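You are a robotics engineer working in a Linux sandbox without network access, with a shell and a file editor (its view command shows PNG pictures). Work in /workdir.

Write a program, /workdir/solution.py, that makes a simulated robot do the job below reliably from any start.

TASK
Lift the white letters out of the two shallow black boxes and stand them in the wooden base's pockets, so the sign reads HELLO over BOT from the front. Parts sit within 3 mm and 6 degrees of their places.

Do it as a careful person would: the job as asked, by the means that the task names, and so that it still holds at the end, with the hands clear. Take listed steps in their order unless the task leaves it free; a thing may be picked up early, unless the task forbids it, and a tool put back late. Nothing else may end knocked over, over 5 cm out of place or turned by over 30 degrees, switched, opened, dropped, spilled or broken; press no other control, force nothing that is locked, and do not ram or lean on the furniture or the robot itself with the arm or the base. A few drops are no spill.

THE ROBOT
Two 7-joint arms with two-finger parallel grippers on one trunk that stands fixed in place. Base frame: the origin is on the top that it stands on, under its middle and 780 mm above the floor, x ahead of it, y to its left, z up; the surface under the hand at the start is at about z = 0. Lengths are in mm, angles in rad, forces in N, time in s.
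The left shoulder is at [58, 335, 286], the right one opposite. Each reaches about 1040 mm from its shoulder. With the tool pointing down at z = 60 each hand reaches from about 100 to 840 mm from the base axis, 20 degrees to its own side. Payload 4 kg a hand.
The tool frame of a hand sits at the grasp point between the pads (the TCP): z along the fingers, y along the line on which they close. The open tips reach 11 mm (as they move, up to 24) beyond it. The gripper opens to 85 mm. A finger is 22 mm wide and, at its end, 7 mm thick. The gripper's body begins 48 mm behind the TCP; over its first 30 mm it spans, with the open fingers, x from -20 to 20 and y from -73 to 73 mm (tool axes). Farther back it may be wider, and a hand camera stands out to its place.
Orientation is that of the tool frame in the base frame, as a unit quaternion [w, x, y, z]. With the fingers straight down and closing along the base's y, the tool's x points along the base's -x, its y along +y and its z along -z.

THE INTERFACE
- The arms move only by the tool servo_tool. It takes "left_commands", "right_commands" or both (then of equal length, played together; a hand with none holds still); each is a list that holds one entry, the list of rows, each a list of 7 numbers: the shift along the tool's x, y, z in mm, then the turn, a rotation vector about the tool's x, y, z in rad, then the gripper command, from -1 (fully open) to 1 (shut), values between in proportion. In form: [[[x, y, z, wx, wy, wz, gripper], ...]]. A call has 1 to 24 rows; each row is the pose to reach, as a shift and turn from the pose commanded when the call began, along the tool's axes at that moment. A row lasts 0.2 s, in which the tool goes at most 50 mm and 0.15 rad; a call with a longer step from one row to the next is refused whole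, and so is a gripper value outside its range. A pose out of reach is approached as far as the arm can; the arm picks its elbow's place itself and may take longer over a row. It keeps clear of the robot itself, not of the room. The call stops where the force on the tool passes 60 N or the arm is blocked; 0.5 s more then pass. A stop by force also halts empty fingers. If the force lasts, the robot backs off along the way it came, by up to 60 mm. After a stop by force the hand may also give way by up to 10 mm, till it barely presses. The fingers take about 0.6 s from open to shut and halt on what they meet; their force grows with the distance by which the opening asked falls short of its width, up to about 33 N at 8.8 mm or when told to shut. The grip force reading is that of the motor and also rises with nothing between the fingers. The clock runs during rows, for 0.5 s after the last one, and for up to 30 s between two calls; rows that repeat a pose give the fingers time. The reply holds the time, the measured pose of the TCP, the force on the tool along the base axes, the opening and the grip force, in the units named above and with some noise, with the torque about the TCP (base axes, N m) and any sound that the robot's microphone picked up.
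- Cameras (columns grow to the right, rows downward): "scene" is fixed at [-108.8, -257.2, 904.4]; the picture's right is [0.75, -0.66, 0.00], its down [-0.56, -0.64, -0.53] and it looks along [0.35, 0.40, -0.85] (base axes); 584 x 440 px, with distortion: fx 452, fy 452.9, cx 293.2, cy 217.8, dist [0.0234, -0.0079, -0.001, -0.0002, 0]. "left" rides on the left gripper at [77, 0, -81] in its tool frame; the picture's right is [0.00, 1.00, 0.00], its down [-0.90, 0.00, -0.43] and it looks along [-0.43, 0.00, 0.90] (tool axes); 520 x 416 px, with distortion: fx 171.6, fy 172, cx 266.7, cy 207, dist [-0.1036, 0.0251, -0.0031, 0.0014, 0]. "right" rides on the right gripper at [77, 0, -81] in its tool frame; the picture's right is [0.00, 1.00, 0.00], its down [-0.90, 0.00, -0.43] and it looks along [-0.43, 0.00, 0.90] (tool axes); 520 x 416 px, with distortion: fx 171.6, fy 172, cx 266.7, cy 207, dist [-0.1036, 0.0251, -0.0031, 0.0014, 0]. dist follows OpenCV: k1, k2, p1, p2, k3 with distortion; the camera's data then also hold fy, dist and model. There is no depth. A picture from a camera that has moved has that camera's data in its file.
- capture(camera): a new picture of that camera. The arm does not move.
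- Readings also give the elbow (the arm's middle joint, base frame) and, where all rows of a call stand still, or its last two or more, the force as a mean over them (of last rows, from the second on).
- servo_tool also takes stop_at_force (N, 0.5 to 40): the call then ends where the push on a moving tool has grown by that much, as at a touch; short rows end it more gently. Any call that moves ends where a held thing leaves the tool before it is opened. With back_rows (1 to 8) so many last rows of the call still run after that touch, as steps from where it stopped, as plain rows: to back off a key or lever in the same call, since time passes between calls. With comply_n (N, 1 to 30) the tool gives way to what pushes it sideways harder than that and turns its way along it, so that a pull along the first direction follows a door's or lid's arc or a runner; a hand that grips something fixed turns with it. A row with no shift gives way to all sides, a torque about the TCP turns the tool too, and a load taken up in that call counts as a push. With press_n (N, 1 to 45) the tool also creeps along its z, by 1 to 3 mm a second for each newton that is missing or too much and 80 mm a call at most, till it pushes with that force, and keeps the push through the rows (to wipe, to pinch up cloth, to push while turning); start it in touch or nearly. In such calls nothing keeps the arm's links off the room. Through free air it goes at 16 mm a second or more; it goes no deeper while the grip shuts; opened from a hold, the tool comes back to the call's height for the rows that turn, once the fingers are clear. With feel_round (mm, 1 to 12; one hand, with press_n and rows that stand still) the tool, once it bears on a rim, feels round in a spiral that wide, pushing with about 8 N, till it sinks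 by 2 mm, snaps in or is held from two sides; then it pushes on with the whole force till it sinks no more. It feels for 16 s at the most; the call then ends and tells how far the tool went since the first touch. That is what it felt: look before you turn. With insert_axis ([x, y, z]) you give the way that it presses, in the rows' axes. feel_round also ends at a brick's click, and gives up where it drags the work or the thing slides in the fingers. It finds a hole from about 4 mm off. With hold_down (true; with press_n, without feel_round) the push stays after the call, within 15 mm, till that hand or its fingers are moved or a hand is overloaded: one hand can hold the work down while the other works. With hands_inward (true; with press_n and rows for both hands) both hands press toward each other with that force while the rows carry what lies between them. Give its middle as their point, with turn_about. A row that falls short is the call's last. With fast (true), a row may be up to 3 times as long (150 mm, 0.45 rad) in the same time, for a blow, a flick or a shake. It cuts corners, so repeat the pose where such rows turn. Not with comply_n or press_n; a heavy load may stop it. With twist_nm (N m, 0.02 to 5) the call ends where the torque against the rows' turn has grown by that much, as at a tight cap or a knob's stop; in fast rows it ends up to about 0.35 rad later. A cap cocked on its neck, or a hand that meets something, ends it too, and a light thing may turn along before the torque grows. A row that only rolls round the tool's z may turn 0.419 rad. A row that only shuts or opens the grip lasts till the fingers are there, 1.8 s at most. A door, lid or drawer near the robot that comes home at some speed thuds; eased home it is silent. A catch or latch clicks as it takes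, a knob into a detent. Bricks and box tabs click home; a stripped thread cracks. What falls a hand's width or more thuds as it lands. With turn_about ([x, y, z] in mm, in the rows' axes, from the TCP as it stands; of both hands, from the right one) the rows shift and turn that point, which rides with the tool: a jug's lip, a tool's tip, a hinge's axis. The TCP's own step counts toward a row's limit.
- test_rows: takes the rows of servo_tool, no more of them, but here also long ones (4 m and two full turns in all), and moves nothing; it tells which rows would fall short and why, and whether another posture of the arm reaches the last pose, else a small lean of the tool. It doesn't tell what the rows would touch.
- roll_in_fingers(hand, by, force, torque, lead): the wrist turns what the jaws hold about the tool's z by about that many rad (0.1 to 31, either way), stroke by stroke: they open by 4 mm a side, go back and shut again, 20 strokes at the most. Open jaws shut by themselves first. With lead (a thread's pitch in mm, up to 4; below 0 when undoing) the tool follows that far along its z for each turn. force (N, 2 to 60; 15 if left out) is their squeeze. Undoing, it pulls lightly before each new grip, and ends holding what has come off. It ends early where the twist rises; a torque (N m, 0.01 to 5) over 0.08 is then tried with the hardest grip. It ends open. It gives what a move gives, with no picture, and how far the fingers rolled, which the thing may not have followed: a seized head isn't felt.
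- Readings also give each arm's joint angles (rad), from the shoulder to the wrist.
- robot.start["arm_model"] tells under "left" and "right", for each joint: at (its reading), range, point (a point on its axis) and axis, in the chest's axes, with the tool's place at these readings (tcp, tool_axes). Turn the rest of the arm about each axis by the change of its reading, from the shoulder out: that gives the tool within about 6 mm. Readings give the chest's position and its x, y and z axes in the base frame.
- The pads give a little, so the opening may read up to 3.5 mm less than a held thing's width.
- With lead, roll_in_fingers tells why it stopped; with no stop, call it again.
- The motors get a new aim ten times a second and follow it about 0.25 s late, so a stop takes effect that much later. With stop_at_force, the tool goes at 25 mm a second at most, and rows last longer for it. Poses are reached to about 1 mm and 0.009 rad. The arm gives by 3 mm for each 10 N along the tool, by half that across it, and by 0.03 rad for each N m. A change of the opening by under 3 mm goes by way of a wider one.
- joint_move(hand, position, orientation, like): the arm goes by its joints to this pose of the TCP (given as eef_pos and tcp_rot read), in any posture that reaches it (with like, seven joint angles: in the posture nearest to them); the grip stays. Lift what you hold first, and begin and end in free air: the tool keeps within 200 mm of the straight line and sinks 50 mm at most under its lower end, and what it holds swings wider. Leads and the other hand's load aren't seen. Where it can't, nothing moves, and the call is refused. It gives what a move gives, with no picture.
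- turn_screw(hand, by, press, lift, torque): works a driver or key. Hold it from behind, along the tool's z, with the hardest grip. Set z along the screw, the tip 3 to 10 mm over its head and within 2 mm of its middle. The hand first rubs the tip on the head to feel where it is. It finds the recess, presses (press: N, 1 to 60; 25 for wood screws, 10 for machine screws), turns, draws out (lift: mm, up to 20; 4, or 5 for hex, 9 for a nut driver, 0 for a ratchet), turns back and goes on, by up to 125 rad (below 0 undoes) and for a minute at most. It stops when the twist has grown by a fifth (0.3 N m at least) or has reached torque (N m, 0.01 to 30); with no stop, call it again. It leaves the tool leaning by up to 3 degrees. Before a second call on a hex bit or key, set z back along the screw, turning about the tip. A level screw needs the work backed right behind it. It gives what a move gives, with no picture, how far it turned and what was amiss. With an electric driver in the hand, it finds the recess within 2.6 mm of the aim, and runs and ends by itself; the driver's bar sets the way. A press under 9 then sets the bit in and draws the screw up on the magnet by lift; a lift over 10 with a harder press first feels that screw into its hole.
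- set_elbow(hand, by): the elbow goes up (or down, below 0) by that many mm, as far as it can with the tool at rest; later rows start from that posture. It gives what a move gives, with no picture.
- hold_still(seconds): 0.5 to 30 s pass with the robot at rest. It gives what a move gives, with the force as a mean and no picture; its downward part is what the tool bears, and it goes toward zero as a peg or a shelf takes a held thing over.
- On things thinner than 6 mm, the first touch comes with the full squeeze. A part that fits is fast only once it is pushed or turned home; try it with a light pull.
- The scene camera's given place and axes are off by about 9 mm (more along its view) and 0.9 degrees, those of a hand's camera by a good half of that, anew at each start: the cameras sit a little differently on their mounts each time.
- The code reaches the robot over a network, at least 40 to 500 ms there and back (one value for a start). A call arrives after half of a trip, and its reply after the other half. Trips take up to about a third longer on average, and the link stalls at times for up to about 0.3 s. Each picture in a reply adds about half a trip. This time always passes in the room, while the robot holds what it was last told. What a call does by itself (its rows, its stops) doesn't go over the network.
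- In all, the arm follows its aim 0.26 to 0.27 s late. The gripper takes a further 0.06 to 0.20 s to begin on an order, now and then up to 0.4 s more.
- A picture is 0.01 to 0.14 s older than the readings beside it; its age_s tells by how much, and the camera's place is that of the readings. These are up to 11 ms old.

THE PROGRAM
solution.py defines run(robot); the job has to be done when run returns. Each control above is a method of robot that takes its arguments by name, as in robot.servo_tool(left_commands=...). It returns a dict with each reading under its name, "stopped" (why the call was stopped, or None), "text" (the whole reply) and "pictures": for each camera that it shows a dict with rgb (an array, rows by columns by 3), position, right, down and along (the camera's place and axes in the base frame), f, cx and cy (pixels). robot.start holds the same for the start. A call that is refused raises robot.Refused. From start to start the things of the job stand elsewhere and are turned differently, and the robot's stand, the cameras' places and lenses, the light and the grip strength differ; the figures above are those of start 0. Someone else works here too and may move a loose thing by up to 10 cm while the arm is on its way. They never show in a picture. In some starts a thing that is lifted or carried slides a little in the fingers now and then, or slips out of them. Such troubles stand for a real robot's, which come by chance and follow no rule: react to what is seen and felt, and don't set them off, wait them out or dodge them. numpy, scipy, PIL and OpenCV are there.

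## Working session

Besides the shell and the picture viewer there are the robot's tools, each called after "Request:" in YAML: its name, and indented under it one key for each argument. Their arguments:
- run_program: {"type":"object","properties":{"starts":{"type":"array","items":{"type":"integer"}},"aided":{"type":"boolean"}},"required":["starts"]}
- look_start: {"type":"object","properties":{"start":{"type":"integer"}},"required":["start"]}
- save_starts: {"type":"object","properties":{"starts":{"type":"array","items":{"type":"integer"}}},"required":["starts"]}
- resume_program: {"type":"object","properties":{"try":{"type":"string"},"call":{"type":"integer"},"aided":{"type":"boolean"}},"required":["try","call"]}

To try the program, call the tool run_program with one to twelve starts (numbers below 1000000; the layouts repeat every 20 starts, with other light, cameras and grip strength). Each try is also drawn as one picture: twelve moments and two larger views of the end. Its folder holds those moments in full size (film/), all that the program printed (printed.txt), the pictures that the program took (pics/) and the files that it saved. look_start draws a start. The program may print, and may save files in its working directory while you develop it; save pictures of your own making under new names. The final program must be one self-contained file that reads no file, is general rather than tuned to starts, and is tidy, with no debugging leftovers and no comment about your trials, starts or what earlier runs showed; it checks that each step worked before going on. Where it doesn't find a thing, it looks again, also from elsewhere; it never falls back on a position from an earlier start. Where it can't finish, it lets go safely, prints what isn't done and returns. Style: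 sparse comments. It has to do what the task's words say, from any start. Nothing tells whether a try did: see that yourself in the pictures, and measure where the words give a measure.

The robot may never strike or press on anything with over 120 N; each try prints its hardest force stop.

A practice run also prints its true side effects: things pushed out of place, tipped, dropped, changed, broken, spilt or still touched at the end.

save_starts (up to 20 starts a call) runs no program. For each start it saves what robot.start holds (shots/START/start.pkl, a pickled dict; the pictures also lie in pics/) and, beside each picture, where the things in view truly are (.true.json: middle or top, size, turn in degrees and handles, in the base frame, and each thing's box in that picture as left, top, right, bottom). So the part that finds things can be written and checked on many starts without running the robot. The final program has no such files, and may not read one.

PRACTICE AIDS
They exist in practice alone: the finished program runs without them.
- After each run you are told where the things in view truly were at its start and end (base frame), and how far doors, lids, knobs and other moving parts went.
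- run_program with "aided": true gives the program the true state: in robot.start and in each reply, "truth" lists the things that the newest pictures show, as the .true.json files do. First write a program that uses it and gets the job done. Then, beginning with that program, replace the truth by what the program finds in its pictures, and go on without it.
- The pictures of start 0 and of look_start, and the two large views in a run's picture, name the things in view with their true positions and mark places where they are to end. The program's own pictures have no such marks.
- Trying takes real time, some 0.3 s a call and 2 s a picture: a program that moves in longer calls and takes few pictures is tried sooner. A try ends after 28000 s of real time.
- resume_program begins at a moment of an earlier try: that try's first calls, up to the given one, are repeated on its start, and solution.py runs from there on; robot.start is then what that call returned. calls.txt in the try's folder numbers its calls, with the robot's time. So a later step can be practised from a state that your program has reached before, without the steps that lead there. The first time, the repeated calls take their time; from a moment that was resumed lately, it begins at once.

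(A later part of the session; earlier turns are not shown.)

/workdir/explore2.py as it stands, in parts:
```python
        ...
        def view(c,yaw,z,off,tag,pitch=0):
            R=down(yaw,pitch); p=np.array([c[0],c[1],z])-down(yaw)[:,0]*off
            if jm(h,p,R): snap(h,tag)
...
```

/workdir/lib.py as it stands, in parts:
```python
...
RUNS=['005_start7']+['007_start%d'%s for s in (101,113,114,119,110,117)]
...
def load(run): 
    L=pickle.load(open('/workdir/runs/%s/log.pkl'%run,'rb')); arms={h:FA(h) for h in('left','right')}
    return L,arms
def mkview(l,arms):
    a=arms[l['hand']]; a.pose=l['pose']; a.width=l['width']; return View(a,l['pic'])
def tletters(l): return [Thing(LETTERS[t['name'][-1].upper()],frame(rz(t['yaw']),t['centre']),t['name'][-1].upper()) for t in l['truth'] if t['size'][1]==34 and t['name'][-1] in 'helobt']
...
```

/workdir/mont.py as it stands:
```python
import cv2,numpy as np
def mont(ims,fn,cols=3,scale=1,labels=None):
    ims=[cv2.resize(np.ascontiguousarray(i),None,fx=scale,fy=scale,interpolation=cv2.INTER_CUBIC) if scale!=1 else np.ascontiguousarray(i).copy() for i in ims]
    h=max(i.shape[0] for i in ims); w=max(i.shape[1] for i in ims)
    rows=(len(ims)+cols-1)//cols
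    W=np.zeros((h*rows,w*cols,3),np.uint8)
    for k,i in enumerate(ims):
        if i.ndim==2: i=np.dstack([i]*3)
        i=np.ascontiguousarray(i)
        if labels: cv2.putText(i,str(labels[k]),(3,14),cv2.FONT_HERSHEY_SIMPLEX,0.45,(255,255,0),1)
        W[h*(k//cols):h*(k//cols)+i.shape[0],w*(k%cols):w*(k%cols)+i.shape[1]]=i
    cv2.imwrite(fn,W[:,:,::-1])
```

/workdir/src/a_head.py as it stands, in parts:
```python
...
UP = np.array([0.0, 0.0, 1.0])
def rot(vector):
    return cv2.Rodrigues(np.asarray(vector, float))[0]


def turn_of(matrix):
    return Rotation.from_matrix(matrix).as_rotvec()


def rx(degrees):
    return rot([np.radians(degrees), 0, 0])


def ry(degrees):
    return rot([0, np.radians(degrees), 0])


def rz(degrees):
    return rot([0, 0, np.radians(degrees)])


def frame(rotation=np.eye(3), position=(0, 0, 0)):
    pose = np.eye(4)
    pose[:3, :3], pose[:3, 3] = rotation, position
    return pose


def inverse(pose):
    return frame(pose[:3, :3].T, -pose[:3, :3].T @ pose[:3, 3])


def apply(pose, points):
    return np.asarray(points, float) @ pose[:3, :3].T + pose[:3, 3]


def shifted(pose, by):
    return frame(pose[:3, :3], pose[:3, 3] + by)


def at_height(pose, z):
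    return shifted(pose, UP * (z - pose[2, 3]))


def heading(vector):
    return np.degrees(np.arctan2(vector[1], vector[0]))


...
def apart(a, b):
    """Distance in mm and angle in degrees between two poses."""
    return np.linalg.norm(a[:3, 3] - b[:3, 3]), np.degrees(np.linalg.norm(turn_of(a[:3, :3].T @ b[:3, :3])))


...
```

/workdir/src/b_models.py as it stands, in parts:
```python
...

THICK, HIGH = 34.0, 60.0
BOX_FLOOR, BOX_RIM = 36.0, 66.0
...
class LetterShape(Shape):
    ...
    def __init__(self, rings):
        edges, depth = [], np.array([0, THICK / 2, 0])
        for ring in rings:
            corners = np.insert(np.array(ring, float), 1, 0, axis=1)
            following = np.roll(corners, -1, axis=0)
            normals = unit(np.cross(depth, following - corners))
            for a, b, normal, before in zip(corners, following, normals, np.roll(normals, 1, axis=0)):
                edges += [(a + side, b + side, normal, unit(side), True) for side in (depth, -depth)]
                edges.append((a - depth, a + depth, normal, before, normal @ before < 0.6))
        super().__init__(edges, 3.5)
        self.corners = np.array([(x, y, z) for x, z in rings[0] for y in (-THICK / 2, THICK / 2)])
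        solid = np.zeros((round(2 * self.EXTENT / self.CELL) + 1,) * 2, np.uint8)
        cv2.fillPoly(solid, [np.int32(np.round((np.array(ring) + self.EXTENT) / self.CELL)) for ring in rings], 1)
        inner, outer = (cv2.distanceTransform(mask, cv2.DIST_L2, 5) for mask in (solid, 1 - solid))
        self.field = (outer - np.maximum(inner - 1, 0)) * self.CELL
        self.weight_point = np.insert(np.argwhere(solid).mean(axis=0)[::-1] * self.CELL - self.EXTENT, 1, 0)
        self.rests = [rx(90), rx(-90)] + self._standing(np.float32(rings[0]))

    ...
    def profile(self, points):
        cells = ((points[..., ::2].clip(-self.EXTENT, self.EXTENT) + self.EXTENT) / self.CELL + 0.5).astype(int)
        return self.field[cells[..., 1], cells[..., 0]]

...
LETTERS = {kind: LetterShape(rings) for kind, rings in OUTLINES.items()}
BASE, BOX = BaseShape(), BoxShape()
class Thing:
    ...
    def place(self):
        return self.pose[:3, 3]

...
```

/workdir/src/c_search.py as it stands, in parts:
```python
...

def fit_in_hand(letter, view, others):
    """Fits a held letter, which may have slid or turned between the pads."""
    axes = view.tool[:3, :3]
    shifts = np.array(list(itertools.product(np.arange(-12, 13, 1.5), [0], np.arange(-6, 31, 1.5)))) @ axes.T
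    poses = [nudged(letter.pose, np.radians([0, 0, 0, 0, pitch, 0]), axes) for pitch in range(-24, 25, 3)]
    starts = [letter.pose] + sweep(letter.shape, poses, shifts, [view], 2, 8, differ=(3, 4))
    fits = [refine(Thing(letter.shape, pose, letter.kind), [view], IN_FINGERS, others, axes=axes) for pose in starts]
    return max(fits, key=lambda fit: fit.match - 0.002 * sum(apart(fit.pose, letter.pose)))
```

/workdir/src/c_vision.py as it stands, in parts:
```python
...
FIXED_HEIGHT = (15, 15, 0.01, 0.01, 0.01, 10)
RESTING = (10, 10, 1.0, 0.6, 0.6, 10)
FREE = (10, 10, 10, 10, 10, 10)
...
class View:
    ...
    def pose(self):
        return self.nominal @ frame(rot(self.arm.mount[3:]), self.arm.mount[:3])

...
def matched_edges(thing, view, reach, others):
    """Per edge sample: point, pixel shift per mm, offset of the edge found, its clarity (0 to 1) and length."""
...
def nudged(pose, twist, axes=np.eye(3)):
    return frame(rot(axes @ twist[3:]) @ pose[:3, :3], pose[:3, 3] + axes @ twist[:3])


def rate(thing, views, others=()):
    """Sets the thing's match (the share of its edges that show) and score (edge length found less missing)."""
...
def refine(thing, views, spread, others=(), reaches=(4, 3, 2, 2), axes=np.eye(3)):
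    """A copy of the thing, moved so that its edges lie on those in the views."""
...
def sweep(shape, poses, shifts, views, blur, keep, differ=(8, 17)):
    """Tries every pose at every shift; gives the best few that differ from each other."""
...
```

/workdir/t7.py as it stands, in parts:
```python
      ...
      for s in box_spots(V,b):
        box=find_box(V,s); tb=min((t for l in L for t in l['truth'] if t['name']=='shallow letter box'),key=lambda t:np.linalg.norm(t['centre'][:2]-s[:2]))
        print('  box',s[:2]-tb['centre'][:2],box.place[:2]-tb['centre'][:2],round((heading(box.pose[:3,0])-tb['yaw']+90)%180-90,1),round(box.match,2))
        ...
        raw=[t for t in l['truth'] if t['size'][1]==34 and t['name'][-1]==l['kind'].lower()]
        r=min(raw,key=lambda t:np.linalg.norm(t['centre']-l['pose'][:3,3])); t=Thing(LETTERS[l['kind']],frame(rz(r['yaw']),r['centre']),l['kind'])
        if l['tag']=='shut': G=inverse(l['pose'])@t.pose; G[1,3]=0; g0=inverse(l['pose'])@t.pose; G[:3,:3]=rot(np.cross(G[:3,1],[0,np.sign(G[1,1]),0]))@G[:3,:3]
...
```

View /workdir/v/a.png

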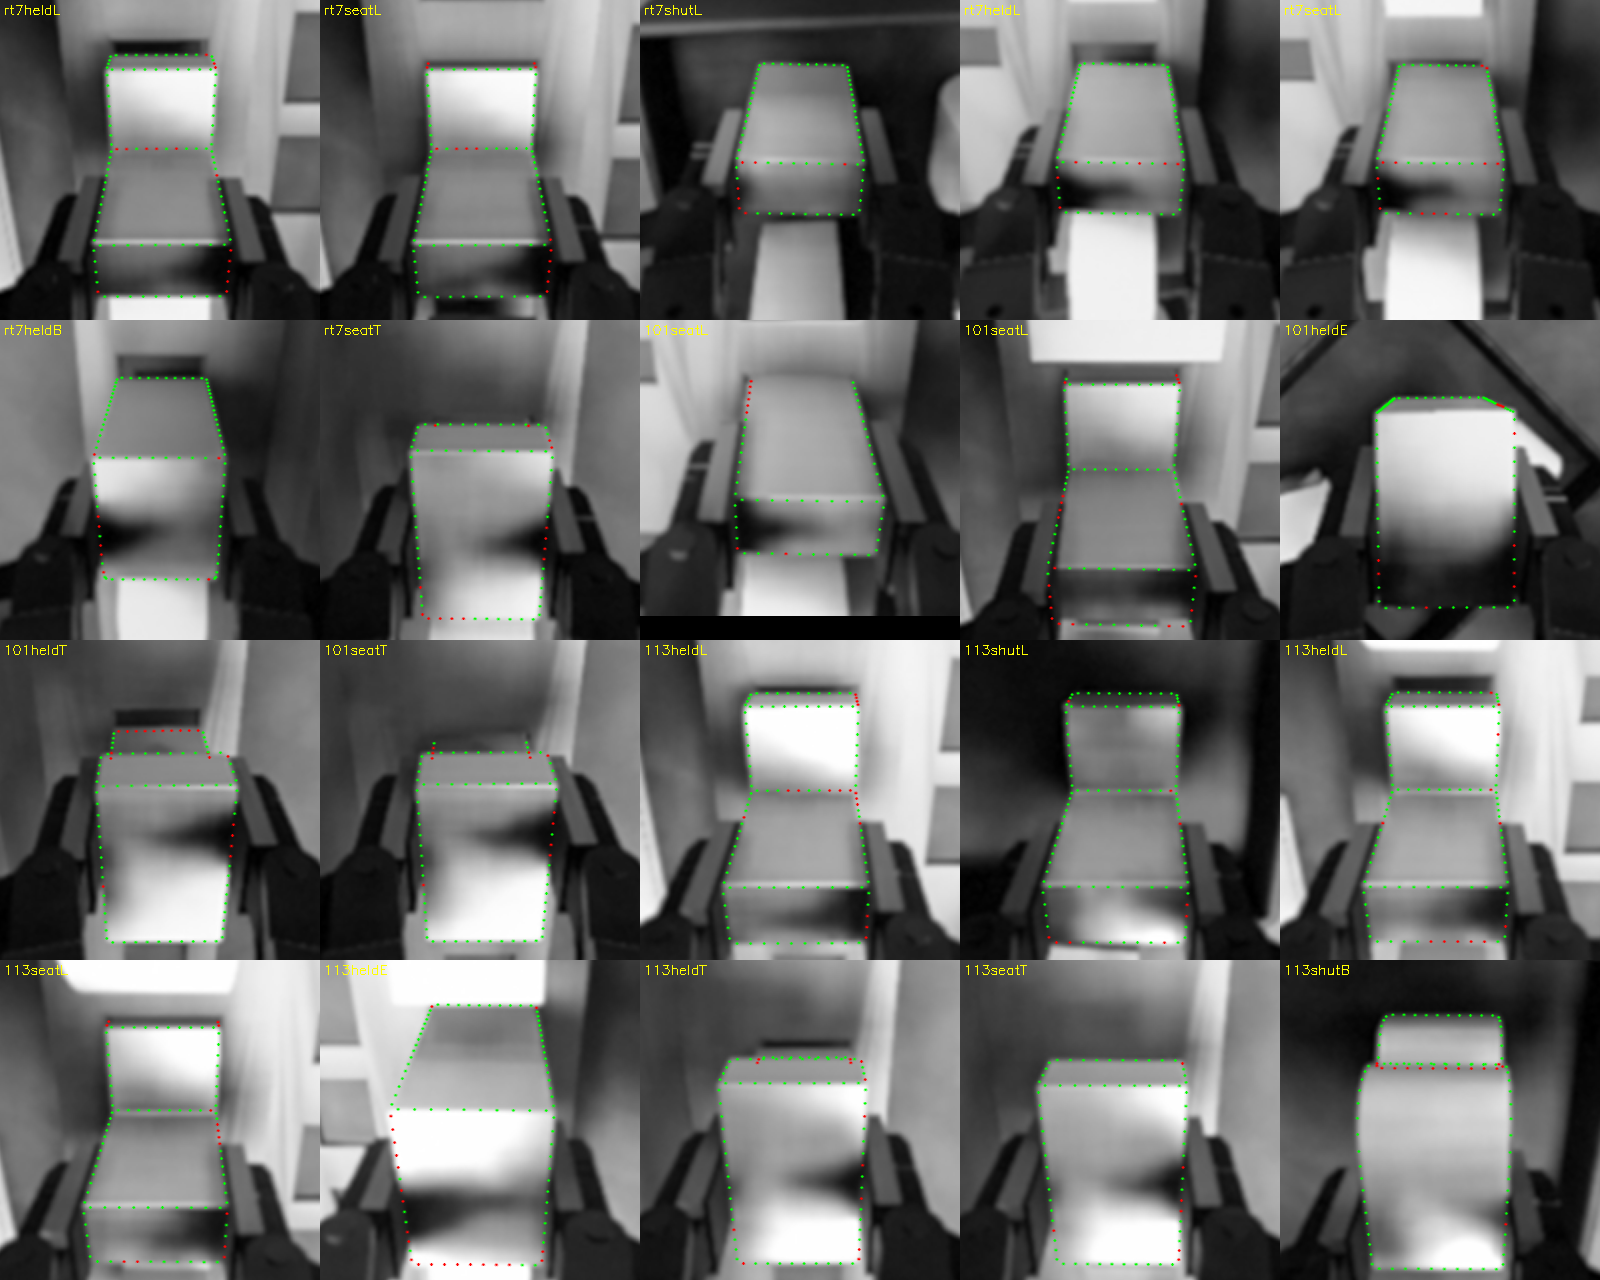

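```bash
cd /workdir && cat > t8.py <<'E'
from lib import *
M=pickle.load(open('mounts.pkl','rb')); D=[]
for run in RUNS:
    L,arms=load(run)
    for h in arms: arms[h].mount=M[run][0][h]
    for l in L:
        if l['tag'] not in('shut','held','seat') or l['width']<25: continue
        raw=[t for t in l['truth'] if t['size'][1]==34 and t['name'][-1]==l['kind'].lower()]
        r=min(raw,key=lambda t:np.linalg.norm(t['centre']-l['pose'][:3,3])); t=Thing(LETTERS[l['kind']],frame(rz(r['yaw']),r['centre']+np.array([-.3,.55,0])),l['kind'])
        if l['tag']=='shut': G=inverse(l['pose'])@t.pose; G[1,3]=0; G[:3,:3]=rot(np.cross(G[:3,1],[0,np.sign(G[1,1]),0]))@G[:3,:3]
        if r['tilt']<=1 and l['tag']!='seat': D.append((mkview(l,arms),t,Thing(BASE,M[run][1]),l['tag']))
P0={k:s.points.copy() for k,s in LETTERS.items()}
for iy,io in ((0,0),(.15,0),(.15,.3),(.3,0),(0,.3),(0,.6),(.15,.6)):
    for k,s in LETTERS.items():
        n=s.first+s.second; n[:,::2]/=np.maximum(1,np.abs(n[:,::2]).max(1))[:,None]; s.points=P0[k]-n*[io,iy,io]*(s.profile(P0[k]+3*(s.first-s.second)*[1,0,1])>-2)[:,None]
    E=[]
    for v,t,base,tag in D:
        ax=v.tool[:3,:3]; sp=(8,.7,12,1,1.5 if t.kind=='O' else 8,1); f=refine(t,[v],sp,[base],axes=ax,reaches=(3,2,2))
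        E.append(np.r_[(f.place-t.place)@ax,np.degrees(turn_of(f.pose[:3,:3]@t.pose[:3,:3].T)@ax)[1],f.match,tag=='held'])
    E=np.array(E); print(iy,io,E.mean(0)[:5],E.std(0)[:4],'held',E[E[:,5]>0].mean(0)[:4],E[E[:,5]>0].std(0)[:4])
E
time python3 t8.py
```

```text
0 0 [-0.5   0.18  0.36  0.15  0.79] [0.71 0.38 0.93 0.68] held [-0.64  0.15  0.58  0.2 ] [0.66 0.38 1.03 0.72]
0.15 0 [-0.25  0.2   0.04  0.1   0.8 ] [0.75 0.39 0.91 0.67] held [-0.34  0.17  0.19  0.14] [0.66 0.39 1.01 0.64]
0.15 0.3 [ 0.26  0.18 -0.73  0.11  0.79] [0.72 0.38 0.94 0.69] held [ 0.15  0.15 -0.55  0.17] [0.74 0.38 1.12 0.69]
0.3 0 [-0.05  0.21 -0.23  0.07  0.79] [0.72 0.4  0.73 0.67] held [-0.15  0.18 -0.15  0.06] [0.62 0.4  0.82 0.61]
0 0.3 [-0.    0.17 -0.4   0.13  0.77] [0.73 0.36 0.99 0.72] held [-0.16  0.15 -0.14  0.21] [0.71 0.36 1.12 0.74]
0 0.6 [ 0.37  0.16 -0.96 -0.1   0.73] [0.88 0.35 1.23 1.08] held [ 0.24  0.16 -0.7   0.1 ] [0.75 0.33 1.2  0.85]
0.15 0.6 [ 0.7   0.17 -1.39 -0.05  0.75] [0.78 0.37 1.04 0.95] held [ 0.62  0.15 -1.19  0.1 ] [0.69 0.35 1.15 0.72]
real	0m17.395s
user	0m12.290s
sys	0m6.038s
```

```bash
cd /workdir && python3 - <<'E'
s=open('src/b_models.py').read()
s=s.replace("edges, depth = [], np.array([0, THICK / 2, 0])","edges, depth = [], np.array([0, THICK / 2 - BEVEL, 0])").replace("THICK, HIGH = 34.0, 60.0","THICK, HIGH, BEVEL = 34.0, 60.0, 0.25")
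open('src/b_models.py','w').write(s)
s=open('src/c_search.py').read()
a=s.index('def fit_in_hand(')
s=s[:a]+'''def fit_in_hand(letter, view, others):
    """Fits a held letter, which may have slid down or turned between the pads."""
    axes = view.tool[:3, :3]
    round_rim = letter.kind == "O" and abs(letter.pose[:3, 1] @ axes[:, 1]) > 0.9
    spread = IN_FINGERS[:4] + (0.5 if round_rim else 8, 1.0)
    down = -axes[2] * [1, 0, 1]
    shifts = np.array([down * sink + np.cross(down, [0, aside, 0]) for sink in np.arange(-3, 40, 1.5)
                       for aside in np.arange(-12, 13, 1.5)]) @ axes.T
    poses = [nudged(letter.pose, np.radians([0, 0, 0, 0, pitch, 0]), axes)
             for pitch in ([0] if round_rim else range(-24, 25, 2))]
    starts = [letter.pose] + [shifted(letter.pose, -UP * sink) for sink in range(4, 30, 4)]
    starts += sweep(letter.shape, poses, shifts, [view], 1.5, 8, differ=(3, 4))

    def merit(fit):
        moved = fit.place - letter.place
        return (fit.score / 500 - 0.004 * (np.linalg.norm(moved[:2]) + apart(fit.pose, letter.pose)[1])
                - 0.001 * abs(moved[2]) - 0.01 * max(moved[2] - 2, 0))

    return max((refine(Thing(letter.shape, pose, letter.kind), [view], spread, others, (3, 2, 2), axes)
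                for pose in starts), key=merit)
'''
open('src/c_search.py','w').write(s)
s=open('t7.py').read()
s=s.replace("frame(rz(r['yaw']),r['centre']),l","frame(rz(r['yaw']),r['centre']+np.array([-.3,.55,0])),l").replace("if 0:","if 1:")
open('t7.py','w').write(s)
E
time python3 t7.py
```

```text
  box [-9.1  49.64] [-0.91  6.94] 89.9 0.49
  box [ 15.9  -43.36] [-1.27 -3.81] -0.1 0.6
rt7 seat L slid [ 0.27 -0.83 -0.06] 0 err [-0.3   1.31  2.07] 3.7 m0.77 322
rt7 held B slid [-0.02 -0.19 -0.01] 0 err [-0.67  0.7   1.84] 0.6 m0.76 367
  box [ 27.61 -22.64] [ 0.23 -4.8 ] 0.5 0.65
  box [  5.61 -17.64] [-3.83 -2.94] 89.4 0.49
101 seat L slid [ 0.23 -0.36  0.45] 1 err [-0.53  0.1   1.7 ] 2.0 m0.85 324
101 held H slid [-6.9   0.13 13.28] 5 err [-0.4  -0.08  0.47] 4.7 m0.84 479
101 seat H slid [-7.19 -0.13 13.14] 4 err [-0.02  0.3   0.66] 4.2 m0.80 429
101 seat L slid [-0.24 -0.28 -0.3 ] 0 err [ 1.25  0.25 -2.59] 3.8 m0.78 506
  box [ 58.72 -21.16] [ 3.58 11.38] -0.2 0.54
  box [-14.28  71.84] [ 3.05 -7.88] 0.2 0.56
113 seat L slid [ 0.26 -0.11 -0.04] 0 err [ 0.16  0.43 -2.45] 2.8 m0.81 512
113 seat T slid [-0.96  0.2   4.2 ] 1 err [-0.45  0.03  0.65] 1.0 m0.86 409
  box [ 23.29 -16.42] [1.53 4.16] 0.1 0.55
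  box [-12.71  68.58] [3.44 1.26] 0.5 0.78
114 shut L slid [-0.    0.38  0.  ] 1 err [-1.7   0.18  0.22] 0.2 m0.80 348
114 held B slid [-0.07  1.64 16.91] 4 err [-0.82 -0.84  0.64] 2.5 m0.73 491
114 seat B slid [ 0.44  2.27 16.4 ] 5 err [-1.38 -1.74  0.86] 1.1 m0.65 492
  box [14.52 11.85] [3.97 3.95] 0.0 0.8
  box [ 16.52 -62.15] [1.57 0.35] -0.3 0.69
119 held E slid [-0.36  0.72  6.31] 6 err [ 1.4  -0.79 -1.92] 4.4 m0.68 679
119 seat E slid [-0.73  0.68  5.76] 3 err [ 1.23 -0.58 -0.11] 2.9 m0.75 619
119 held B slid [  1.14 -14.5   20.4 ] 36 err [ 1.66 13.76 16.96] 12.8 m0.45 156
119 seat O slid [-0.63 -0.1   0.1 ] 1 err [ 2.6  -0.14  0.71] 0.7 m0.74 333
119 held T slid [-0.01  0.72  1.67] 2 err [ 2.09 -0.26 -1.41] 2.5 m0.70 449
119 seat T slid [0.07 0.24 2.34] 1 err [ 1.84  0.38 -1.29] 2.2 m0.75 399
  box [ 22.43 -10.06] [-3.67 -0.94] 0.0 0.54
  box [ 17.43 -64.06] [-3.32  1.66] -0.3 0.6
  box [-1.88 65.76] [  5.23 -10.35] 89.3 0.51
  box [-19.88 -38.24] [-2.07 -0.13] 0.5 0.59
117 held L slid [-0.53  0.17  6.46] 4 err [-0.73  0.43  0.91] 4.0 m0.80 499
117 seat L slid [-0.6   0.    7.21] 4 err [-0.71  0.66  0.43] 3.4 m0.82 447
117 held E slid [ 2.09 -0.7   7.33] 2 err [-0.21  0.13  0.39] 1.2 m0.48 420
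117 seat E slid [ 2.5  -0.66  7.74] 1 err [-0.73  0.09 -0.29] 1.3 m0.56 360
117 held T slid [-0.71  0.6   5.4 ] 0 err [ 0.2   0.29 -0.48] 1.3 m0.77 452
117 seat T slid [-0.71 -0.11  5.81] 0 err [-0.1   0.83 -0.65] 1.1 m0.77 398
117 seat O slid [-0.29 -0.22 -0.14] 1 err [ 2.13 -0.35  1.36] 0.9 m0.62 361
163 [-0.15  0.25 -0.08  0.31  0.8 ] [1.29 0.9  1.24 1.22 0.88] 0.45069811199587817
real	1m1.678s
user	1m1.268s
sys	0m1.709s
```

```bash
cd /workdir && cat > t9.py <<'E'
from lib import *
M=pickle.load(open('mounts.pkl','rb')); S={}; off=np.array([-.3,.55,0]); seat={}
def add(k,v): S.setdefault(k,[]).append(v)
for run in RUNS:
    L,arms=load(run); base=Thing(BASE,M[run][1])
    for h in arms: arms[h].mount=M[run][0][h]
    boxes=[Thing(BOX,frame(rz(t['yaw']),[*t['centre'][:2],0])) for t in {tuple(t['centre']):t for l in L for t in l['truth'] if t['name']=='shallow letter box'}.values()]
    for l in L:
        if l['tag'] not in('hover','around','placed','held'): continue
        v=mkview(l,arms); T=tletters(l); tilts=[x['tilt'] for x in l['truth'] if x['size'][1]==34 and x['name'][-1] in 'helobt']
        for t in T: t.pose=shifted(t.pose,off)
        t=min((x for x in T if x.kind==l['kind']),key=lambda x:np.linalg.norm(x.place-l['pose'][:3,3])); o=[x for x in T if x is not t]+boxes+[base]
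        if l['tag']=='held':
            f=refine(base,[v],FIXED_HEIGHT,T,reaches=(3,2,2)); add('base',np.r_[f.place[:2]-base.place[:2],heading(f.pose[:3,0])-heading(base.pose[:3,0]),f.match,f.seen])
            f=refine(Thing(BASE,shifted(base.pose,[20,-25,0])),[v],FIXED_HEIGHT,T,reaches=(3,2,2)); add('base wrong',[f.match]); continue
        if tilts[T.index(t)]>0 and l['tag']=='placed':
            g=Thing(t.shape,at_height(t.pose,100 if t.place[2]>80 else 46),t.kind); f=refine(g,[v],(3,1.5,4,2,5,2),o); print('tilted',run,t.kind,f.place-g.place,apart(f.pose,g.pose),f.match,rate(g,[v],o).match); continue
        f=refine(t,[v],RESTING if l['tag']!='placed' else (3,1.5,4,2,.5 if t.kind=='O' else 5,2),o); add(l['tag'],np.r_[(f.place-t.place)@v.tool[:3,:3],apart(f.pose,t.pose)[1],f.match,f.seen])
        if l['tag']=='placed':
            f=refine(t,[v],FIXED_HEIGHT,o); q=apply(inverse(base.pose),f.place); seat.setdefault((t.kind,int(round(q[0]/69)),int(q[1]>0)),[]).append(q[:2])
        if l['tag']=='hover':
            if apart(l['letter'],t.pose)[0]>4: print('moved',refine(Thing(t.shape,l['letter'],t.kind),[v],RESTING,o).match)
            for d in ([12,0,0],[0,12,0],[-25,0,0]):
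                f=refine(Thing(t.shape,t.pose@frame(position=d),t.kind),[v],RESTING,o); add('wrong%s'%d,[f.match,apart(f.pose,t.pose)[0]])
            for x in T:
                if x is not t and np.linalg.norm(x.place-t.place)<130:
                    f=refine(x,[v],RESTING,[y for y in T if y is not x]+boxes)
                    if f.seen>120: add('neigh',[f.match,apart(f.pose,x.pose)[0]])
    for h in ('right','left'):
        ls=[l for l in L if l['tag']=='box' and l['hand']==h]; V=[mkview(l,arms) for l in ls]
        T=[t for t in tletters(ls[-1]) if np.linalg.norm(t.place[:2]-V[0].tool[:2,3])<170]
        for t in T:
            if t.kind in 'EHBO':
                o=[x for x in T if x is not t]+boxes; a=refine(t,V,FREE,o); b=refine(Thing(t.shape,t.pose@frame(rx(180) if t.kind!='O' else ry(90))),V,FREE,o)
                def sq(x): return sum(((m:=matched_edges(x,v,2,o))[4]*m[3]*np.exp(-m[2]**2/.5)).sum()-.3*m[4].sum() for v in V)
                add('flip'+t.kind,[a.score-b.score,sq(a)-sq(b),apart(a.pose,t.pose)[1]])
    ls=[l for l in L if l['tag']=='end']
    if ls:
        V=[mkview(l,arms) for l in ls]; T=tletters(ls[-1])
        for t,x in zip(T,[x for x in ls[-1]['truth'] if x['size'][1]==34]):
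            if t.place[2] in (100,46):
                t.pose=shifted(t.pose,off); f=refine(t,V,FREE,[y for y in T if y is not t]+[base]); add('end',np.r_[f.place-t.place,apart(f.pose,t.pose)[1],f.match,f.seen])
for k,v in S.items(): v=np.array(v); print(k,len(v),'min',v.min(0),'med',np.median(v,0),'max',v.max(0))
for k in sorted(seat,key=lambda k:(k[2],k[1])): print(k,np.median(seat[k],0),np.std(seat[k],0))
E
time python3 t9.py
```

```text
tilted 005_start7 H [0.66 1.43 4.72] (np.float64(4.975168377842524), np.float64(5.81278403866511)) 0.7503541409060981 0.37525746935153476
moved 0.06909985569056483
tilted 007_start114 B [-0.88 -0.45  3.21] (np.float64(3.3583159412855417), np.float64(2.7874908165640937)) 0.3090833164984683 0.17868655864040975
moved 0.19801664960509435
moved 0.22162843745977123
hover 59 min [ -1.18  -0.83  -1.98   0.06   0.67 238.68] med [  0.21   0.1   -0.89   0.41   0.86 342.8 ] max [  1.43   1.32   0.05   1.47   0.97 559.9 ]
wrong[12, 0, 0] 59 min [0.19 1.23] med [ 0.42 10.39] max [ 0.96 14.39]
wrong[0, 12, 0] 59 min [0.21 9.74] med [ 0.32 12.17] max [ 0.48 14.34]
wrong[-25, 0, 0] 59 min [0.12 2.23] med [ 0.29 24.32] max [ 0.6  28.75]
neigh 66 min [0.47 0.23] med [0.79 1.11] max [0.98 5.81]
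around 55 min [ -1.22  -0.64  -1.21   0.05   0.6  291.83] med [  0.01   0.22  -0.36   0.49   0.83 457.01] max [  1.24   1.35   0.7    1.01   0.95 799.21]
base 55 min [ -4.65  -1.27  -1.65   0.38 402.83] med [  -0.27    0.13   -0.01    0.52 1081.66] max [   0.74    1.64    1.1     0.7  1373.16]
base wrong 55 min [0.] med [0.02] max [0.1]
placed 51 min [ -0.79  -1.11  -2.54   0.22   0.7  223.28] med [  0.1    0.03  -0.71   0.8    0.86 292.65] max [  1.94   1.14   0.36   2.62   0.95 504.35]
flipH 7 min [13.64 13.46  0.22] med [35.12 36.68  0.77] max [52.68 61.56  1.51]
flipB 7 min [92.13 85.14  0.57] med [117.73 102.74   1.14] max [182.45 134.51   1.35]
flipO 14 min [29.17 39.09  0.5 ] med [59.19 73.72  1.35] max [ 99.85 107.68   8.27]
flipE 7 min [-23.39 -23.33   0.8 ] med [ 6.38 28.43  0.99] max [21.8  98.54  2.35]
end 43 min [ -2.45  -1.58  -0.46   0.5    0.53 216.18] med [ -0.1   -0.36   0.73   1.44   0.67 452.75] max [   1.15    1.73    5.97    9.85    0.87 1188.21]
('B', -1, 0) [-67.99 -42.71] [0.58 0.36]
('O', 0, 0) [  0.33 -42.22] [1.39 0.33]
('T', 1, 0) [ 69.05 -42.31] [0.46 0.62]
('H', -2, 1) [-137.48   40.3 ] [0.66 0.35]
('E', -1, 1) [-69.06  40.46] [0.68 0.43]
('L', 0, 1) [-0.04 40.82] [0.59 0.6 ]
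('L', 1, 1) [68.72 41.35] [0.51 0.39]
('O', 2, 1) [138.37  41.6 ] [0.75 0.54]
real	0m29.437s
user	0m29.600s
sys	0m1.316s
```

```bash
cd /workdir && ls && wc -l src/* && cat src/a_head.py src/b_models.py
```

```text
D10.pkl
D17.pkl
__pycache__
calbase.py
cam.py
dev_aided.py
dev_ins.py
explore1.py
explore2.py
faces.py
kin.py
lib.py
mont.py
mounts.pkl
pics
runs
shots
solution.py
src
start0
t.py
t1.py
t2.py
t3.py
t4.py
t5.py
t6.py
t7.py
t8.py
t9.py
tt.py
v
   74 src/a_head.py
  164 src/b_models.py
   96 src/c_search.py
  212 src/c_vision.py
  142 src/d_arm.py
  688 total
"""Stands the white letters in the wooden base's pockets: HELLO over BOT.

Letters and base are found by fitting their edge models to hand camera pictures.
Lengths are in mm. A letter's frame has x along the reading direction, y to its back, z up.
"""
import itertools

import cv2
import numpy as np
from scipy.optimize import linear_sum_assignment
from scipy.spatial.transform import Rotation

UP = np.array([0.0, 0.0, 1.0])


def rot(vector):
    return cv2.Rodrigues(np.asarray(vector, float))[0]


def turn_of(matrix):
    return Rotation.from_matrix(matrix).as_rotvec()


def rx(degrees):
    return rot([np.radians(degrees), 0, 0])


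def ry(degrees):
    return rot([0, np.radians(degrees), 0])


def rz(degrees):
    return rot([0, 0, np.radians(degrees)])


def frame(rotation=np.eye(3), position=(0, 0, 0)):
    pose = np.eye(4)
    pose[:3, :3], pose[:3, 3] = rotation, position
    return pose


def inverse(pose):
    return frame(pose[:3, :3].T, -pose[:3, :3].T @ pose[:3, 3])


def apply(pose, points):
    return np.asarray(points, float) @ pose[:3, :3].T + pose[:3, 3]


def shifted(pose, by):
    return frame(pose[:3, :3], pose[:3, 3] + by)


def at_height(pose, z):
    return shifted(pose, UP * (z - pose[2, 3]))


def heading(vector):
    return np.degrees(np.arctan2(vector[1], vector[0]))


def unit(vectors):
    return vectors / (np.linalg.norm(vectors, axis=-1, keepdims=True) + 1e-12)


def apart(a, b):
    """Distance in mm and angle in degrees between two poses."""
    return np.linalg.norm(a[:3, 3] - b[:3, 3]), np.degrees(np.linalg.norm(turn_of(a[:3, :3].T @ b[:3, :3])))


class Trouble(Exception):
    """A step did not work."""




# ---------------------------------------------------------------- shapes

THICK, HIGH, BEVEL = 34.0, 60.0, 0.25
BOX_FLOOR, BOX_RIM = 36.0, 66.0
POCKET_DEPTH = 8.0


def arc(x, z, half_x, half_z, first, last, count, power=2.0):
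    angles = np.radians(np.linspace(first, last, count))
    return [(x + half_x * np.sign(c) * abs(c) ** (2 / power), z + half_z * np.sign(s) * abs(s) ** (2 / power))
            for c, s in zip(np.cos(angles), np.sin(angles))]


# Outer rings run counterclockwise, holes clockwise.
OUTLINES = {
    "H": [[(-28.3, -30), (-10.5, -30), (-10.5, -5.4), (10.5, -5.4), (10.5, -30), (28.3, -30), (28.3, 30), (10.5, 30),
           (10.5, 8.7), (-10.5, 8.7), (-10.5, 30), (-28.3, 30)]],
    "E": [[(-25, -30), (25, -30), (25, -17.2), (-6.5, -17.2), (-6.5, -5.8), (21, -5.8), (21, 6.8), (-6.5, 6.8),
           (-6.5, 17.8), (24.2, 17.8), (24.2, 30), (-25, 30)]],
    "L": [[(-23.4, -30), (23.4, -30), (23.4, -16), (-5.3, -16), (-5.3, 30), (-23.4, 30)]],
    "O": [arc(0, 0, 30.6, 30.1, 7.5, 352.5, 24, 2.35), arc(0, 0, 11.5, 16.5, 345, 15, 12, 2.4)],
    "B": [[(-27.2, -30), *arc(8, -13.5, 19.5, 16.5, -90, 60, 7, 2.3), *arc(7, 15.5, 16.2, 14.5, -45, 90, 6, 2.3),
           (-27.2, 30)],
          [(-9, 8), (-9, 19), *arc(0.5, 13.5, 6, 5.5, 90, -90, 5)],
          [(-9, -18), (-9, -5), *arc(2, -11.5, 7.5, 6.5, 90, -90, 5)]],
    "T": [[(-10, -30), (10, -30), (10, 15.4), (28, 15.4), (28, 30), (-28, 30), (-28, 15.4), (-10, 15.4)]],
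}

# Letter, middle of the pocket's mouth in the base's frame, and the pocket's width.
POCKETS = [("H", (-137.6, 41, 78), 58), ("E", (-68.8, 41, 78), 50.7), ("L", (0, 41, 78), 47.8),
           ("L", (68.8, 41, 78), 47.8), ("O", (137.6, 41, 78), 47.8),
           ("B", (-70.2, -43.6, 24), 51.6), ("O", (0, -43.6, 24), 45.8), ("T", (68.8, -43.6, 24), 22)]


def outside(excess):
    """Signed distance to a block, from how far a point exceeds each of its half sizes."""
    return np.linalg.norm(np.maximum(excess, 0), axis=-1) + np.minimum(excess.max(axis=-1), 0)


def block(points, low, high):
    return outside(np.maximum(np.subtract(low, points), points - np.asarray(high)))


class Shape:
    """Sample points along a body's edges, each with the normals of the two faces that meet there."""
    tone = None

    def __init__(self, edges, spacing):
        samples = []
        for start, end, first, second, sharp in edges:
            way = np.subtract(end, start)
            count = max(1, round(np.linalg.norm(way) / spacing))
            samples += [np.r_[start + way * (i + 0.5) / count, way / count, first, second, sharp]
                        for i in range(count)]
        self.points, self.spans, self.first, self.second, sharp = np.split(np.array(samples), [3, 6, 9, 12], axis=1)
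        self.sharp = sharp[:, 0] > 0
        self.radius = np.linalg.norm(self.points, axis=1).max()

    def hides(self, points, eye, steps=np.arange(2, 100, 4.5)):
        rays = points[:, None] + unit(eye - points)[:, None] * steps[:, None]
        return self.contains(rays).any(axis=1)

    def contains(self, points):
        return self.distance(points) < -0.3

    def facing(self, eye):
        """Indices of the samples that show as an edge from this point of the body's frame."""
        sight = unit(eye - self.points)
        first, second = (sight * self.first).sum(axis=1), (sight * self.second).sum(axis=1)
        front, back = np.maximum(first, second), np.minimum(first, second)
        shown = np.flatnonzero((front > 0) & ((back <= 0) | self.sharp & (back > 0.12)))
        lifted = self.points[shown] + 0.4 * (self.first[shown] + self.second[shown])
        return shown[~self.hides(lifted, eye)]


def rectangle(x0, x1, y0, y1, z, outward=1, sharp=False):
    corners = np.array([(x0, y0, z), (x1, y0, z), (x1, y1, z), (x0, y1, z)], float)
    return [(a, b, UP, outward * unit(np.cross(b - a, UP)), sharp) for a, b in zip(corners, np.roll(corners, -1, 0))]


class LetterShape(Shape):
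    CELL, EXTENT = 0.5, 70

    def __init__(self, rings):
        edges, depth = [], np.array([0, THICK / 2 - BEVEL, 0])
        for ring in rings:
            corners = np.insert(np.array(ring, float), 1, 0, axis=1)
            following = np.roll(corners, -1, axis=0)
            normals = unit(np.cross(depth, following - corners))
            for a, b, normal, before in zip(corners, following, normals, np.roll(normals, 1, axis=0)):
                edges += [(a + side, b + side, normal, unit(side), True) for side in (depth, -depth)]
                edges.append((a - depth, a + depth, normal, before, normal @ before < 0.6))
        super().__init__(edges, 3.5)
        self.corners = np.array([(x, y, z) for x, z in rings[0] for y in (-THICK / 2, THICK / 2)])
        solid = np.zeros((round(2 * self.EXTENT / self.CELL) + 1,) * 2, np.uint8)
        cv2.fillPoly(solid, [np.int32(np.round((np.array(ring) + self.EXTENT) / self.CELL)) for ring in rings], 1)
        inner, outer = (cv2.distanceTransform(mask, cv2.DIST_L2, 5) for mask in (solid, 1 - solid))
        self.field = (outer - np.maximum(inner - 1, 0)) * self.CELL
        self.weight_point = np.insert(np.argwhere(solid).mean(axis=0)[::-1] * self.CELL - self.EXTENT, 1, 0)
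        self.rests = [rx(90), rx(-90)] + self._standing(np.float32(rings[0]))

    def _standing(self, ring):
        """The rotations in which the letter can stand on its rim."""
        hull = np.insert(cv2.convexHull(ring)[:, 0], 1, 0, axis=1) - self.weight_point
        return [ry(np.degrees(np.arctan2(b[2] - a[2], b[0] - a[0]))) for a, b in zip(hull, np.roll(hull, -1, axis=0))
                if np.linalg.norm(b - a) > 7 and a @ (b - a) < 0 < b @ (b - a)]

    def resting(self, rotation, spot):
        """The pose with this rotation that rests on the given spot."""
        return frame(rotation, spot - UP * (self.corners @ rotation[2]).min())

    def profile(self, points):
        cells = ((points[..., ::2].clip(-self.EXTENT, self.EXTENT) + self.EXTENT) / self.CELL + 0.5).astype(int)
        return self.field[cells[..., 1], cells[..., 0]]

    def contains(self, points):
        return (np.abs(points[..., 1]) < THICK / 2) & (self.profile(points) < -0.3)

    def distance(self, points):
        return outside(np.stack([self.profile(points), np.abs(points[..., 1]) - THICK / 2], axis=-1))


class BaseShape(Shape):
    tone = np.array([0.0, 1.0])

    def __init__(self):
        edges = rectangle(-181, 181, 5, 77.4, 78, sharp=True)
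        edges += [edge for edge in rectangle(-180.6, 180.6, -77.4, 5, 23.3, sharp=True) if edge[3][1] < 0.5]
        for _, (x, y, z), width in POCKETS:
            edges += rectangle(x - width / 2, x + width / 2, y - 17.6, y + 17.6, z - 1.4, outward=-1)
        super().__init__(edges, 5)

    def distance(self, points):
        return np.minimum(block(points, (-180, 5, -50), (180, 77, 78)), block(points, (-180, -77, -50), (180, 77, 24)))


class BoxShape(Shape):
    tone = np.array([-1.0, 0.0])

    def __init__(self):
        super().__init__(rectangle(-90, 90, -87, 87, BOX_RIM, sharp=True), 5)

    def distance(self, points):
        return np.maximum(block(points, (-95, -93, -50), (95, 93, BOX_RIM)),
                          -block(points, (-88, -86, BOX_FLOOR), (88, 86, 500)))


LETTERS = {kind: LetterShape(rings) for kind, rings in OUTLINES.items()}
BASE, BOX = BaseShape(), BoxShape()


class Thing:
    def __init__(self, shape, pose, kind=None):
        self.shape, self.pose, self.kind = shape, pose, kind
        self.score = self.match = self.seen = 0.0

    @property
    def place(self):
        return self.pose[:3, 3]

    def distance(self, points):
        return self.shape.distance(apply(inverse(self.pose), points))
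```

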